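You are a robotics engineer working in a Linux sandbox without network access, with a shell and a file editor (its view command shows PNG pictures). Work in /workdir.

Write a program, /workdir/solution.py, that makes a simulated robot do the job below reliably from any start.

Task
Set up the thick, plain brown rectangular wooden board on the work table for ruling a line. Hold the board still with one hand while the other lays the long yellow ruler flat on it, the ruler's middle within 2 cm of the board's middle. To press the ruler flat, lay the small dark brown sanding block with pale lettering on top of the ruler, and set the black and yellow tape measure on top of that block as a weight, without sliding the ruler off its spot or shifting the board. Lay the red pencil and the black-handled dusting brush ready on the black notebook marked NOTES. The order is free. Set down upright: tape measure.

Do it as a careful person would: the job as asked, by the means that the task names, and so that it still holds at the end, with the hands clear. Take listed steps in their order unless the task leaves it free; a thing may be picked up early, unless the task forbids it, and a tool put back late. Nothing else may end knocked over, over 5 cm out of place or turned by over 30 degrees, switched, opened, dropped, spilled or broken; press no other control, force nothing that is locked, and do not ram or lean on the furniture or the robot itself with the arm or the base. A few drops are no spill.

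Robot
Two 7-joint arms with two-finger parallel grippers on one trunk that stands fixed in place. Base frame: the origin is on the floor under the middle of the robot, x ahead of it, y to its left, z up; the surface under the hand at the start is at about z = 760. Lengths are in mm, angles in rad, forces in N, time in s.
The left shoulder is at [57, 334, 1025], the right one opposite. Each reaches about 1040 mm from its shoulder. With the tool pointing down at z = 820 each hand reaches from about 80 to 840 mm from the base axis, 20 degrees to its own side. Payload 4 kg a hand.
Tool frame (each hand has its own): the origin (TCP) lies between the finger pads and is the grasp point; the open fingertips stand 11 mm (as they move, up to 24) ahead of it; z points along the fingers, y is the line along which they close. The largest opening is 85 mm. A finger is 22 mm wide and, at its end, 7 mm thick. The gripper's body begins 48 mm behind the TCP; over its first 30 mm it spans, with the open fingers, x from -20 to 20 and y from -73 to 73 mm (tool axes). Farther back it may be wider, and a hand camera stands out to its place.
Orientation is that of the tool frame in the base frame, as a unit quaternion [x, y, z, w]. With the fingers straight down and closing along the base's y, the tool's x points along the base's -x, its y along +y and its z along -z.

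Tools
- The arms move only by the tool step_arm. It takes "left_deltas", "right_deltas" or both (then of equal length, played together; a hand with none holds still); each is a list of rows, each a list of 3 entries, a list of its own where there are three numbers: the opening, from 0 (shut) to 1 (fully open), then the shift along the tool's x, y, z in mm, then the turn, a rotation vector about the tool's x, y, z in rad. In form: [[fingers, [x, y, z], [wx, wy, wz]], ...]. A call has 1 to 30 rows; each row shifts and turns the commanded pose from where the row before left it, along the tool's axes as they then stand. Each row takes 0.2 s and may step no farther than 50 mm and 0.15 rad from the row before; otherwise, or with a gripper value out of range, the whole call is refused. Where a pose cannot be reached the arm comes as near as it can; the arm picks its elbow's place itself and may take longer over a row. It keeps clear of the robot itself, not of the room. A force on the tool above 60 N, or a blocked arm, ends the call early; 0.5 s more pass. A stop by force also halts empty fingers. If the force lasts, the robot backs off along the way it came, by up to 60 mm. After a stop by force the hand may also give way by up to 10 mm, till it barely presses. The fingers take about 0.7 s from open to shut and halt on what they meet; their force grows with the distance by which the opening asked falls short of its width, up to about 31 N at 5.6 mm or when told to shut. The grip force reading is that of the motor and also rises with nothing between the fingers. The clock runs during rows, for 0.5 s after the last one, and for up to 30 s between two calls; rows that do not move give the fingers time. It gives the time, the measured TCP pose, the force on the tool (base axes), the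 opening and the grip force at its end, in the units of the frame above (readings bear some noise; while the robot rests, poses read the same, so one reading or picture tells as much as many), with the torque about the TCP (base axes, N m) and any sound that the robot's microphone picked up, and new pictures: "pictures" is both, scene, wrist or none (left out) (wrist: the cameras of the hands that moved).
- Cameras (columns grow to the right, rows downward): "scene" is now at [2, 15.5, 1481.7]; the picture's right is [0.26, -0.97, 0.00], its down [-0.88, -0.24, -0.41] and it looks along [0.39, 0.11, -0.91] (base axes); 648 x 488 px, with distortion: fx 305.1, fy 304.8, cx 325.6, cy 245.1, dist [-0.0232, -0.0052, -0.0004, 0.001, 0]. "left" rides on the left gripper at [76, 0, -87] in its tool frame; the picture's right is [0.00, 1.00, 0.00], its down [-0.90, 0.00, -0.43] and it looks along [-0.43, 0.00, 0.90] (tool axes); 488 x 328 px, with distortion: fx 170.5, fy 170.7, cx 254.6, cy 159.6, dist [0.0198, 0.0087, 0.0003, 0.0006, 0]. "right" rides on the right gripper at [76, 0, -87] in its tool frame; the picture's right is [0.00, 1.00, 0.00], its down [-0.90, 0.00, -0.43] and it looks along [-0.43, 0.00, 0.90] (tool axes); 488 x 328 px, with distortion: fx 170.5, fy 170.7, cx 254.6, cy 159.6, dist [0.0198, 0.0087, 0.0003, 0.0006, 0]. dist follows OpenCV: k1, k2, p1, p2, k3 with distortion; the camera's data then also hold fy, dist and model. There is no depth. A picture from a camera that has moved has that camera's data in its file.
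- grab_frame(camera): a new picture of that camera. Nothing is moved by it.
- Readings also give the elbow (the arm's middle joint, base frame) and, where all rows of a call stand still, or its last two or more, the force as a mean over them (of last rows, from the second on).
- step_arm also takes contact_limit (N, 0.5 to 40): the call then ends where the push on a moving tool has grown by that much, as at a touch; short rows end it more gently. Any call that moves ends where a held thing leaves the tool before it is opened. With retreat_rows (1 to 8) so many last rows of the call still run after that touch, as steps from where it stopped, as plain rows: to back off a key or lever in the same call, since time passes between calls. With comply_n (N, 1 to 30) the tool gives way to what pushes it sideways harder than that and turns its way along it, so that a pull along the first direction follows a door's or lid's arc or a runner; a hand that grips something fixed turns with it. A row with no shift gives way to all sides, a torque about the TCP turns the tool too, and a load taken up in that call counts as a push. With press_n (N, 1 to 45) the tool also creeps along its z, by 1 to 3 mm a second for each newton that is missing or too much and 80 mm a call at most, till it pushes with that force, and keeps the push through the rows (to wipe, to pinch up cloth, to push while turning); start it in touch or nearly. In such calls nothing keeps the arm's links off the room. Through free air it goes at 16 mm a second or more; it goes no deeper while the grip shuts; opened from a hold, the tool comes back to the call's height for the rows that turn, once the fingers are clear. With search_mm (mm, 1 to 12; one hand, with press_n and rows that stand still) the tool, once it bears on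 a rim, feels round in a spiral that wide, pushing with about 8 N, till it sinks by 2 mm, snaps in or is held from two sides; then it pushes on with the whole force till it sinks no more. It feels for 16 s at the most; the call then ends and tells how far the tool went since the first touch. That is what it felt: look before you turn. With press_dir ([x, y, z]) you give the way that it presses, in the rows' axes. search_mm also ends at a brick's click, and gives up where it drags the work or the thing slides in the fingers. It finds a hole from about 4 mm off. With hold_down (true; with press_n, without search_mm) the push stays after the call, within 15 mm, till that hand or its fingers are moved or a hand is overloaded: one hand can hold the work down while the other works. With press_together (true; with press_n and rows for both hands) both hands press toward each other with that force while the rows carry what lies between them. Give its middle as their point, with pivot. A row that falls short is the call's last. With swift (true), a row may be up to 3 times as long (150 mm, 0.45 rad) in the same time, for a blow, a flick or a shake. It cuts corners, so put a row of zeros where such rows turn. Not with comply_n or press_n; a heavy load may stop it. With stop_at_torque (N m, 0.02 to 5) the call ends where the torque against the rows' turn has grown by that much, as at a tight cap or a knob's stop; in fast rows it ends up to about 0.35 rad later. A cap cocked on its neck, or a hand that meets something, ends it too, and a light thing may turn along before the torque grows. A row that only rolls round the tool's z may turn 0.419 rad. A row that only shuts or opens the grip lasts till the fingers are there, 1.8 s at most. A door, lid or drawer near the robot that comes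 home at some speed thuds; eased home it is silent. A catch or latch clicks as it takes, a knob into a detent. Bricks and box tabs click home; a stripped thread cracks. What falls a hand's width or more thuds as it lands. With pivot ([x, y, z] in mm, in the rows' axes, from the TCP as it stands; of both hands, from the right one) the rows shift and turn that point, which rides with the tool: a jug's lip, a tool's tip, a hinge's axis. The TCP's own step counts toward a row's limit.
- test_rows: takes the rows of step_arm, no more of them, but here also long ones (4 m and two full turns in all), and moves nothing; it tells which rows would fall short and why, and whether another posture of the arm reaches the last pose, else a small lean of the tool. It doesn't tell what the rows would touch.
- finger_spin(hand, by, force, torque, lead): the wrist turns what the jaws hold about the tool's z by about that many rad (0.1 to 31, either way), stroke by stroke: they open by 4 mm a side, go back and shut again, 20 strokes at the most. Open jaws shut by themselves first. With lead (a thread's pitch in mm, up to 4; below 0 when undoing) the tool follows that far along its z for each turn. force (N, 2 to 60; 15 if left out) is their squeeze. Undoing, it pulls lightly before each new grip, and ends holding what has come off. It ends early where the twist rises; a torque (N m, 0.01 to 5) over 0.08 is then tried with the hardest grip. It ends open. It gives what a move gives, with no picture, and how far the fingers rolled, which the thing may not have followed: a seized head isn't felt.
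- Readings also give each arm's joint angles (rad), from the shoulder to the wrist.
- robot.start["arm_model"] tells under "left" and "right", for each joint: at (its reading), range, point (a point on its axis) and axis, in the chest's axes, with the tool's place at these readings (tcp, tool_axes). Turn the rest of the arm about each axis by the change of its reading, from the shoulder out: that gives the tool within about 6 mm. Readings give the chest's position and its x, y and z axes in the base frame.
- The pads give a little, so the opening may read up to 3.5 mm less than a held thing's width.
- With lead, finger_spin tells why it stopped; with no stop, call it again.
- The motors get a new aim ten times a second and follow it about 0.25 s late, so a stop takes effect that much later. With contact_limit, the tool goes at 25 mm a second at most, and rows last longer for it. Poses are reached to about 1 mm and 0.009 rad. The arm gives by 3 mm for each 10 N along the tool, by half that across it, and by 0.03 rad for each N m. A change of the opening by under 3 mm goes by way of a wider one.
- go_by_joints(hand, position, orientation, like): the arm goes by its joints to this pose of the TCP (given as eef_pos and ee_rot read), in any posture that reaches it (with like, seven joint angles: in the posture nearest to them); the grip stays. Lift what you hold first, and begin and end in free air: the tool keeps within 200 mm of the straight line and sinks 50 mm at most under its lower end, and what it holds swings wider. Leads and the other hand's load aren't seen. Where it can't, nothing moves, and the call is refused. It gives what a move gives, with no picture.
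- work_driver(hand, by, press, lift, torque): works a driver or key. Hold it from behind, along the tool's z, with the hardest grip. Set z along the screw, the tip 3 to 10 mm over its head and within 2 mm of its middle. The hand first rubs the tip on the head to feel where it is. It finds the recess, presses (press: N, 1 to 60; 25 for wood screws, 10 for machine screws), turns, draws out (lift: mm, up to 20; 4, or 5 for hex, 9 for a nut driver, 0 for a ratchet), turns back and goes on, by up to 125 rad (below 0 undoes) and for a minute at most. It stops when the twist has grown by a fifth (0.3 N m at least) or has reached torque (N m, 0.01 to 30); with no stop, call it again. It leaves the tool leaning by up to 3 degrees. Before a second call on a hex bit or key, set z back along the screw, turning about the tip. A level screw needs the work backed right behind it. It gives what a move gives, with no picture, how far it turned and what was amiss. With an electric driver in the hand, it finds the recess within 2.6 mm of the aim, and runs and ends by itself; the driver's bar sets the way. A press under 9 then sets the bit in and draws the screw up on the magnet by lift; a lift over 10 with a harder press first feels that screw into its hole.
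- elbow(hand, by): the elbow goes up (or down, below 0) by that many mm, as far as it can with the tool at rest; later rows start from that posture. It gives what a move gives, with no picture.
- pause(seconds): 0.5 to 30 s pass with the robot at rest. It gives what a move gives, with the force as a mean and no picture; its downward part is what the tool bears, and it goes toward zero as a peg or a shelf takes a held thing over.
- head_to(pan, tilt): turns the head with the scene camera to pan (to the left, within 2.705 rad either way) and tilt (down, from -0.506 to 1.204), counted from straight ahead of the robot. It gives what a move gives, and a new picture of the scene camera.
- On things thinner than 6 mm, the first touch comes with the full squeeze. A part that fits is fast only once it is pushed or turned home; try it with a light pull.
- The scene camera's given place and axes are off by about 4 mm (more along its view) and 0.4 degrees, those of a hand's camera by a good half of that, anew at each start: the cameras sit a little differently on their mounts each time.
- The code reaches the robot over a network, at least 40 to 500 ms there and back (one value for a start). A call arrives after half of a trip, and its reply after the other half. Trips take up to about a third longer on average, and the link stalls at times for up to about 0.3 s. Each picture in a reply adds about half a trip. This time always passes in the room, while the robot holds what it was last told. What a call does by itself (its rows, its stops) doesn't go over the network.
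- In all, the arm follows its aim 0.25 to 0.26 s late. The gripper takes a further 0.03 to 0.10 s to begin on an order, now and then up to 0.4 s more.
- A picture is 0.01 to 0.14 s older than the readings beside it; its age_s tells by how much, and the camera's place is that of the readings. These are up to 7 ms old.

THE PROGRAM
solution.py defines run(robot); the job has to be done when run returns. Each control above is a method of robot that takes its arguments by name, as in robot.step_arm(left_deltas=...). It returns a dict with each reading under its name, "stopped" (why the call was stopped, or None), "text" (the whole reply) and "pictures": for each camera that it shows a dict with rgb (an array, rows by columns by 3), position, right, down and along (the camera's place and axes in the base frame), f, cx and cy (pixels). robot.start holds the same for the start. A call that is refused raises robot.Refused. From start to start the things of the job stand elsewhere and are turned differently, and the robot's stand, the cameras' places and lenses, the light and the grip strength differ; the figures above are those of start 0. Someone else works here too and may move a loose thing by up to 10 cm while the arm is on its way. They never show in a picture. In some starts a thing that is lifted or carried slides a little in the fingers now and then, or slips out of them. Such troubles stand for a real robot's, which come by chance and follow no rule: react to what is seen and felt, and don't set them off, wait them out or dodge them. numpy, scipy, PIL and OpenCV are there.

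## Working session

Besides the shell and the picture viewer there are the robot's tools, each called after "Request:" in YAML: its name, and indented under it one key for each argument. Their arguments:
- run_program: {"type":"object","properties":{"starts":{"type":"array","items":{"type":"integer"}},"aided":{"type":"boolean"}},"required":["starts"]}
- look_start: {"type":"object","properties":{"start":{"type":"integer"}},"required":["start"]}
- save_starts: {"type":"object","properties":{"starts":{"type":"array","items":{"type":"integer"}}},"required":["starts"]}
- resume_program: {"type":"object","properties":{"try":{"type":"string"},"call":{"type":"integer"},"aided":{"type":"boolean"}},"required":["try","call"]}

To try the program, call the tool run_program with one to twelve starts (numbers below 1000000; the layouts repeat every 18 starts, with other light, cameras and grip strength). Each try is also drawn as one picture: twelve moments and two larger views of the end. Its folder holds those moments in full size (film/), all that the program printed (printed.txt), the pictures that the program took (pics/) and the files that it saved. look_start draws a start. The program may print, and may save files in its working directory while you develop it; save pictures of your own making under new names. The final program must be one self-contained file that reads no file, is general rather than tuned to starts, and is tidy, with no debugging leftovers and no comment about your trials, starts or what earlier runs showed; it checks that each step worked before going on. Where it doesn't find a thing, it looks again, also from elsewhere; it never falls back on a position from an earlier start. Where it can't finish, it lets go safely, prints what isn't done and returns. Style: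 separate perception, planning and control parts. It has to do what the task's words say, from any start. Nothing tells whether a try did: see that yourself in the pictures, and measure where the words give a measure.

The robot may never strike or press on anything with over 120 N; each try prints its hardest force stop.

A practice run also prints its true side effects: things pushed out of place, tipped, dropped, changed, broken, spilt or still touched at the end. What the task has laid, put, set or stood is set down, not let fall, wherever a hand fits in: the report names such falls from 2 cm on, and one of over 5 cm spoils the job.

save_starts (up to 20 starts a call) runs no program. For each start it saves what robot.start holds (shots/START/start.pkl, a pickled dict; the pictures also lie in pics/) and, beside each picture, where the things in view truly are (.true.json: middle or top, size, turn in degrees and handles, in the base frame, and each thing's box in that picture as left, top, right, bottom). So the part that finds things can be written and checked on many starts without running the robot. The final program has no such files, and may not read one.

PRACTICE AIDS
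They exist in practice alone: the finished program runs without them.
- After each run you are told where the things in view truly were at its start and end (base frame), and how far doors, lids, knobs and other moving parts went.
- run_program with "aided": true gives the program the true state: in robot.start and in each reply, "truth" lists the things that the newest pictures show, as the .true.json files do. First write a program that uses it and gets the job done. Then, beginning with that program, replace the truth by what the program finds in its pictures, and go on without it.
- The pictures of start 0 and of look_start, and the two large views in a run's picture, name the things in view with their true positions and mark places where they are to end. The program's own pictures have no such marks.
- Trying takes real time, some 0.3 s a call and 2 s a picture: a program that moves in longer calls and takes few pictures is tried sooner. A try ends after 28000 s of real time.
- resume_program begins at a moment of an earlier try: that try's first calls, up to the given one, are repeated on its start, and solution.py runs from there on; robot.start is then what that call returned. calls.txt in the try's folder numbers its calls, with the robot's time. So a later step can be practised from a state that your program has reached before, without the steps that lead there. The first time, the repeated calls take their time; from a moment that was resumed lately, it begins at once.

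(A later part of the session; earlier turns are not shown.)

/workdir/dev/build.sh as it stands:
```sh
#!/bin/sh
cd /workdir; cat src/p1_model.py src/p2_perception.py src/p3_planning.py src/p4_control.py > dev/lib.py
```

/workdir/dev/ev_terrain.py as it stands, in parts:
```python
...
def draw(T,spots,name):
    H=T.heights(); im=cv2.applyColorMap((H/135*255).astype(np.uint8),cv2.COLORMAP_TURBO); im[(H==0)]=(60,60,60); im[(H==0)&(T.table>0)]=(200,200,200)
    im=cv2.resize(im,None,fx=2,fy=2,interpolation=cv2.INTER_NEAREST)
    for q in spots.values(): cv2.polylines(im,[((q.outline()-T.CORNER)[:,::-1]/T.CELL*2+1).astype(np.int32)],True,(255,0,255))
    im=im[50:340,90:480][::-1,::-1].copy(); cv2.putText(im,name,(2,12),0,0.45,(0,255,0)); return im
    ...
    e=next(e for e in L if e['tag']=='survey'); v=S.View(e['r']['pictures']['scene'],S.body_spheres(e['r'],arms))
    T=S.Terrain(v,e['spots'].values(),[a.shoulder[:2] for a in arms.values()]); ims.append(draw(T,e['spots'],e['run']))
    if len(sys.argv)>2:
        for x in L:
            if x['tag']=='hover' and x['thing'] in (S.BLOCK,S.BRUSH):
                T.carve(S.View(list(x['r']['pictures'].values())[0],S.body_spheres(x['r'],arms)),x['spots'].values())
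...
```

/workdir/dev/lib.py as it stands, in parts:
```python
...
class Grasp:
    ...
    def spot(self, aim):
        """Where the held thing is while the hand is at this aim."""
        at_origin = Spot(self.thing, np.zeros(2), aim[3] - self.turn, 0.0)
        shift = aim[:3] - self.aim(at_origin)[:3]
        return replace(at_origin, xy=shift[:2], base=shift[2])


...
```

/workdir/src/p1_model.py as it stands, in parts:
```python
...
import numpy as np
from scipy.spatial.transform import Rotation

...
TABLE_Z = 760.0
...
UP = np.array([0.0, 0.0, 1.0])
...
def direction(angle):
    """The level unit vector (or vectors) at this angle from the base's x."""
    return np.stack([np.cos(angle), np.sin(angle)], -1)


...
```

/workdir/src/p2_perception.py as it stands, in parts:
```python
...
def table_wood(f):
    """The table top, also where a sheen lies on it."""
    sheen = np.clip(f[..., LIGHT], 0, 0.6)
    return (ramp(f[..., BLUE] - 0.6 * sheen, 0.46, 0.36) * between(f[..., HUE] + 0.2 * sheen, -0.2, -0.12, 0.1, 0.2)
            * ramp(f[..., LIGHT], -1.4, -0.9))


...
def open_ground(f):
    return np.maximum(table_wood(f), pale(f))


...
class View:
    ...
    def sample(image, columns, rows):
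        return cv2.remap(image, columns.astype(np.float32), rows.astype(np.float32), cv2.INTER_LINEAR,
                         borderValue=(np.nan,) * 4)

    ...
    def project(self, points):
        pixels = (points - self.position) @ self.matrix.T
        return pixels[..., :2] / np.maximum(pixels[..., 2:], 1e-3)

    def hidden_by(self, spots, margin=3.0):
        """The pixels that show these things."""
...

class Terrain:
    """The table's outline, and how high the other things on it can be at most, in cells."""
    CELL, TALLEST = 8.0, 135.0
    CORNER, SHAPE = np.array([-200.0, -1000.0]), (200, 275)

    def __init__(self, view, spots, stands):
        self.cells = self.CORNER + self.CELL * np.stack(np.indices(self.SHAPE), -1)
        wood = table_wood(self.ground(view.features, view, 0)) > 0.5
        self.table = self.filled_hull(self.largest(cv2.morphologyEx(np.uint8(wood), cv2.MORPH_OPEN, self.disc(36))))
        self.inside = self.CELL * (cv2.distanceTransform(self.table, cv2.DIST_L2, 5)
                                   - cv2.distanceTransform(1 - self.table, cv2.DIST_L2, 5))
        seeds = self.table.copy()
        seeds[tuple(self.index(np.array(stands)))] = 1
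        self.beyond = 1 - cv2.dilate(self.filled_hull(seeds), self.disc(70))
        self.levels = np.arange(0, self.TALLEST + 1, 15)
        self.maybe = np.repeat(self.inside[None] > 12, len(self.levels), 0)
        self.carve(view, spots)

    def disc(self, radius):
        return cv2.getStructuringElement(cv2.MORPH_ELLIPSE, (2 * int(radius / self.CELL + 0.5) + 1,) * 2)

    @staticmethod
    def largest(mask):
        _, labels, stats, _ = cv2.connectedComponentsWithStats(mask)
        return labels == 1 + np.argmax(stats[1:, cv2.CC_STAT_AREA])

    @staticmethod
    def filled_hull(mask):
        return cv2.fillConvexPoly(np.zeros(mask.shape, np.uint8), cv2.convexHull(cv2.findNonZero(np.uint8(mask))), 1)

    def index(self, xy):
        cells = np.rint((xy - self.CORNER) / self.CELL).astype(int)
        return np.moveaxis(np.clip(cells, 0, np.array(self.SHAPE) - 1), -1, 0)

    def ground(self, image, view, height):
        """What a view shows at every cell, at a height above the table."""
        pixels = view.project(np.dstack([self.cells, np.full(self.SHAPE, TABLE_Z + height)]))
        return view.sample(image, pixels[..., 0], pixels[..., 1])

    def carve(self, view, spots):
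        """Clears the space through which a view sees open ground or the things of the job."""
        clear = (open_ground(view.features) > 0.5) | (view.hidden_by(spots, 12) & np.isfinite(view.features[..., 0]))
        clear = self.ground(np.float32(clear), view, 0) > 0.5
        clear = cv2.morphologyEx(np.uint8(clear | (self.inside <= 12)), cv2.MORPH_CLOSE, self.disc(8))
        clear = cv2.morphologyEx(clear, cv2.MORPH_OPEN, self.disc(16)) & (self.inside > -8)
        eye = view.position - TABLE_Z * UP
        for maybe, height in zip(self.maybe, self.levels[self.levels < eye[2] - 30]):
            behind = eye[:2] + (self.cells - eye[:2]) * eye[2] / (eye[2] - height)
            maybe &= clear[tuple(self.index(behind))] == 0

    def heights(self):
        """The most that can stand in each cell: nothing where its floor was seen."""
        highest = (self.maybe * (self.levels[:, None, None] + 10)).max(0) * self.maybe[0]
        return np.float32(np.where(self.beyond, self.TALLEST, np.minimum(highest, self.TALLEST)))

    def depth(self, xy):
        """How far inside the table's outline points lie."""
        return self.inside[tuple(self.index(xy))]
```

View /workdir/view/a.png

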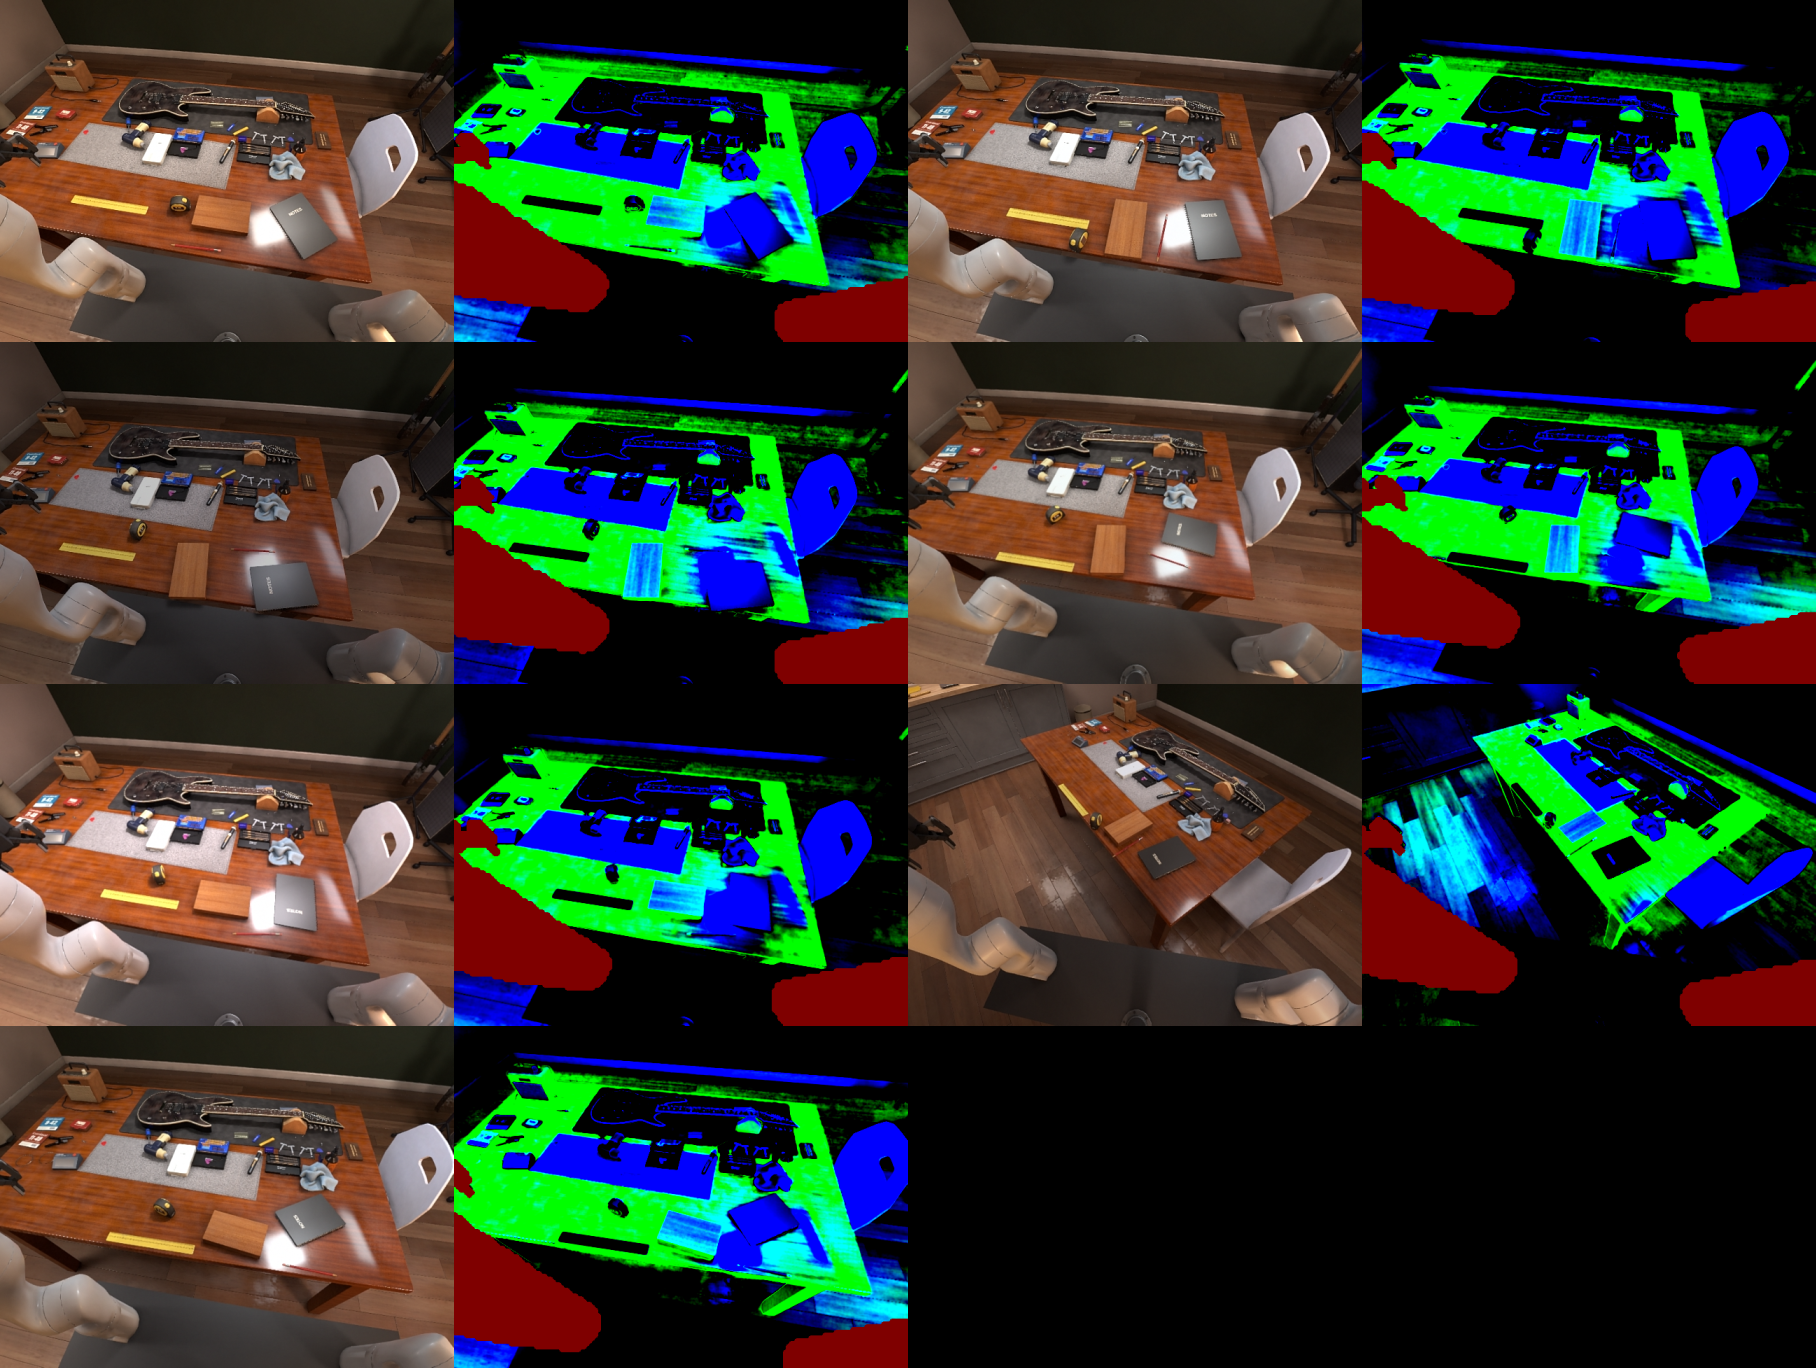

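```bash
cd /workdir && cat src/x_ruler.py; python3 - <<'E'
import re
p='src/p2_perception.py'; s=open(p).read()
i=s.index('class Terrain:')
s=s[:i]+'''class Terrain:
    """The table's edges, and how high the other things on it can be at most, in cells."""
    CELL, CORNER, SHAPE = 8.0, np.array([-200.0, -1000.0]), (200, 275)
    TALLEST = 135.0             # of things that are not part of the job
    CLOTH = 60.0                # of what is pale or hidden, until a view shows bare wood there

    def __init__(self, view, spots):
        self.cells = self.CORNER + self.CELL * np.stack(np.indices(self.SHAPE), -1)
        wood = self.on_table_plane(view, table_wood(view.features) > 0.5)
        self.normals, self.offsets = self.edges(self.cells[wood], np.array([spot.xy for spot in spots]))
        self.on_table = self.depth(self.cells) > 14
        self.doubtful = self.on_table.copy()
        self.clear_up(view, spots)
        harmless = self.on_table_plane(view, ~(open_ground(view.features) < 0.5) | view.hidden_by(spots, 12))
        harmless = self.without_specks(harmless | ~self.on_table)
        self.solid, eye = np.zeros(self.SHAPE, np.float32), view.position - TABLE_Z * UP
        for height in np.arange(0, self.TALLEST, 15):
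            behind = eye[:2] + (self.cells - eye[:2]) * eye[2] / (eye[2] - height)
            self.solid[~harmless & ~harmless[self.index(behind)]] = height + 15
        beyond = self.cells @ self.normals.T - self.offsets
        own_side = self.offsets.argmin()
        self.solid[(beyond.max(-1) > 30) & (beyond[..., own_side] < 0)] = self.TALLEST

    @staticmethod
    def edges(wood, middles):
        """The normals and offsets of the rectangle around the things at which the wood ends most sharply."""
        marks = np.arange(-2000, 2000, 4.0)

        def edge_across(normal):
            slope = gaussian_filter1d(np.histogram(wood @ normal, marks)[0].astype(float), 2, order=1)
            slope[marks[1:] < (middles @ normal).max()] = np.inf
            return slope.min(), marks[slope.argmin()] + 2

        normals = direction(np.radians(np.arange(0, 90, 0.5)[:, None] + [0, 90, 180, 270]))
        found = np.array([[edge_across(normal) for normal in four] for four in normals])
        best = found[..., 0].sum(1).argmin()
        return normals[best], found[best, :, 1]

    def depth(self, xy):
        """How far inside the table's edges points lie."""
        return (self.offsets - xy @ self.normals.T).min(-1)

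    def index(self, xy):
        cells = np.rint((xy - self.CORNER) / self.CELL).astype(int)
        return tuple(np.moveaxis(np.clip(cells, 0, np.array(self.SHAPE) - 1), -1, 0))

    def disc(self, radius):
        return cv2.getStructuringElement(cv2.MORPH_ELLIPSE, (2 * round(radius / self.CELL) + 1,) * 2)

    def on_table_plane(self, view, mask):
        pixels = view.project(np.dstack([self.cells, np.full(self.SHAPE, TABLE_Z)]))
        return view.sample(np.float32(mask), pixels[..., 0], pixels[..., 1]) > 0.5

    def without_specks(self, mask):
        closed = cv2.morphologyEx(np.uint8(mask), cv2.MORPH_CLOSE, self.disc(8))
        return cv2.morphologyEx(closed, cv2.MORPH_OPEN, self.disc(16)) > 0

    def clear_up(self, view, spots):
        """Removes the doubt where a view shows bare wood or the things of the job."""
        bare = self.on_table_plane(view, (table_wood(view.features) > 0.5) | view.hidden_by(spots, 12))
        self.doubtful &= ~self.without_specks(bare | ~self.doubtful)

    def heights(self):
        return np.maximum(self.solid, np.float32(self.CLOTH) * self.doubtful)
'''
open(p,'w').write(s)
p='src/p1_model.py'; s=open(p).read()
s=s.replace("from scipy.spatial.transform","from scipy.ndimage import gaussian_filter1d, maximum_filter1d\nfrom scipy.sparse import csr_matrix\nfrom scipy.sparse.csgraph import dijkstra\nfrom scipy.spatial.transform")
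open(p,'w').write(s)
p='dev/ev_terrain.py'; s=open(p).read()
s=s.replace("(T.table>0)","T.on_table").replace("S.Terrain(v,e['spots'].values(),[a.shoulder[:2] for a in arms.values()])","S.Terrain(v,e['spots'].values())").replace("T.carve","T.clear_up").replace("x['tag']=='hover' and x['thing'] in (S.BLOCK,S.BRUSH)","x['tag']=='hover' and x['thing'] in (S.PENCIL,S.NOTEBOOK,S.BLOCK)")
s=s.replace("ims.append(draw(T,e['spots'],e['run']))","ims.append(draw(T,e['spots'],e['run'])); print(e['run'],np.degrees(np.arctan2(*T.normals[0,::-1])),T.offsets,e['spots'][S.BLOCK].xy)")
open(p,'w').write(s)
E
dev/build.sh; time python3 dev/ev_terrain.py '011*' 1
```

```text
def run(robot):
    job=Job(robot); s=job; rig=s.rig; hand='left'
    s.rest('right'); s.look('scene','survey',None,head=(0.15,0.95))
    def ruler():
        return [t for t in rig.reading['truth'] if t['name']=='ruler'][0]
    first=True
    home=s.spots[RULER]
    SLOW=(15,0.04)
    for tips,ask,op,pace,turn,roll in [(-2,0,44,CAREFUL,0,0),(-2,0,44,SLOW,0.25,0),(-2,0,44,CAREFUL,0.25,0),(-2,0,44,FAST,0,0),(-2,0,52,CAREFUL,0,0),(-5,0,44,CAREFUL,0.25,0),(-2,0,44,CAREFUL,0.25,0.03),(-2,0,44,CAREFUL,0.25,-0.03),(-2,30,44,CAREFUL,0.25,0),(-5,0,44,FAST,0.25,0)]:
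        spot=truth_spots(rig.reading['truth'])[RULER]
        g=Grasp(hand,RULER,0 if np.sin(spot.yaw)<0 else np.pi,0,roll,0); aim=rig.arms[hand].unwound(g.aim(spot))
        rig.openings[hand]=op
        if first:
            s.go(hand,shifted(aim,40*UP))
        rig.follow(hand,[shifted(aim,14*UP)])
        rise=g.tip_depth(34)-g.tip_depth(op)
        t=rig.feel_down(hand,shifted(aim,-(0.1+rise)*UP),margin=2)
        z0=rig.measured(hand)[2]
        rig.play(hand,[shifted(rig.aims[hand],(tips+rise)*UP)])
        w=rig.set_fingers(hand,ask); z1=rig.measured(hand)[2]; f=rig.reading[hand+'_contact_force']; gf=rig.reading[hand+'_grasp_force']
        if first: rig.picture(hand); first=False
        a=shifted(rig.arms[hand].unwound(g.aim(home)),10*UP); n=0; ws=[]
        ok=rig.follow(hand,[shifted(aim,10*UP),a],SLOW); t0=rig.reading['clock']
        while ok and n<2:
            b=a+[40,-40,0,turn,0,0]; c=a+[20,40,25,-turn,0,0]
            ok=rig.follow(hand,[b,c,a,b,c,a,b,c,a],pace) and rig.width(hand)>31; n+=ok; ws.append((rig.width(hand),ruler()['tilt'],float(round(ruler()['centre'][2]-g.spot(rig.measured(hand)).base-2,1))))
        print(tips,ask,op,pace,turn,roll,'touch',round(t,2),z0,z1,'w',w,gf,f[2],'held',n,round(rig.reading['clock']-t0,1),ws)
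        if ok: rig.feel_down(hand,shifted(a,-10*UP),margin=2)
        rig.set_fingers(hand,44); rig.follow(hand,[shifted(rig.aims[hand],12*UP)])
011_start38 89.0 [1214. -174.  418. 1350.] [ 785. -330.]
011_start39 89.0 [1214. -174.  422. 1182.] [ 785. -330.]
011_start40 0.0 [1326. 1198. -170.  366.] [ 785. -280.]
011_start41 0.0 [1278. 1198. -226.  374.] [ 835. -280.]
011_start42 0.0 [1198. 1198. -178.  370.] [ 785. -280.]
011_start43 89.5 [1206. -170.  434. 1186.] [ 785. -330.]
011_start44 44.5 [1438. -222. -122. 1266.] [ 746. -435.]
011_start45 89.0 [1214. -166.  366. 1350.] [ 785. -280.]
011_start46 89.0 [1194. -262.  526. 1290.] [ 885. -430.]
real	0m3.778s
user	0m3.508s
sys	0m0.397s
```

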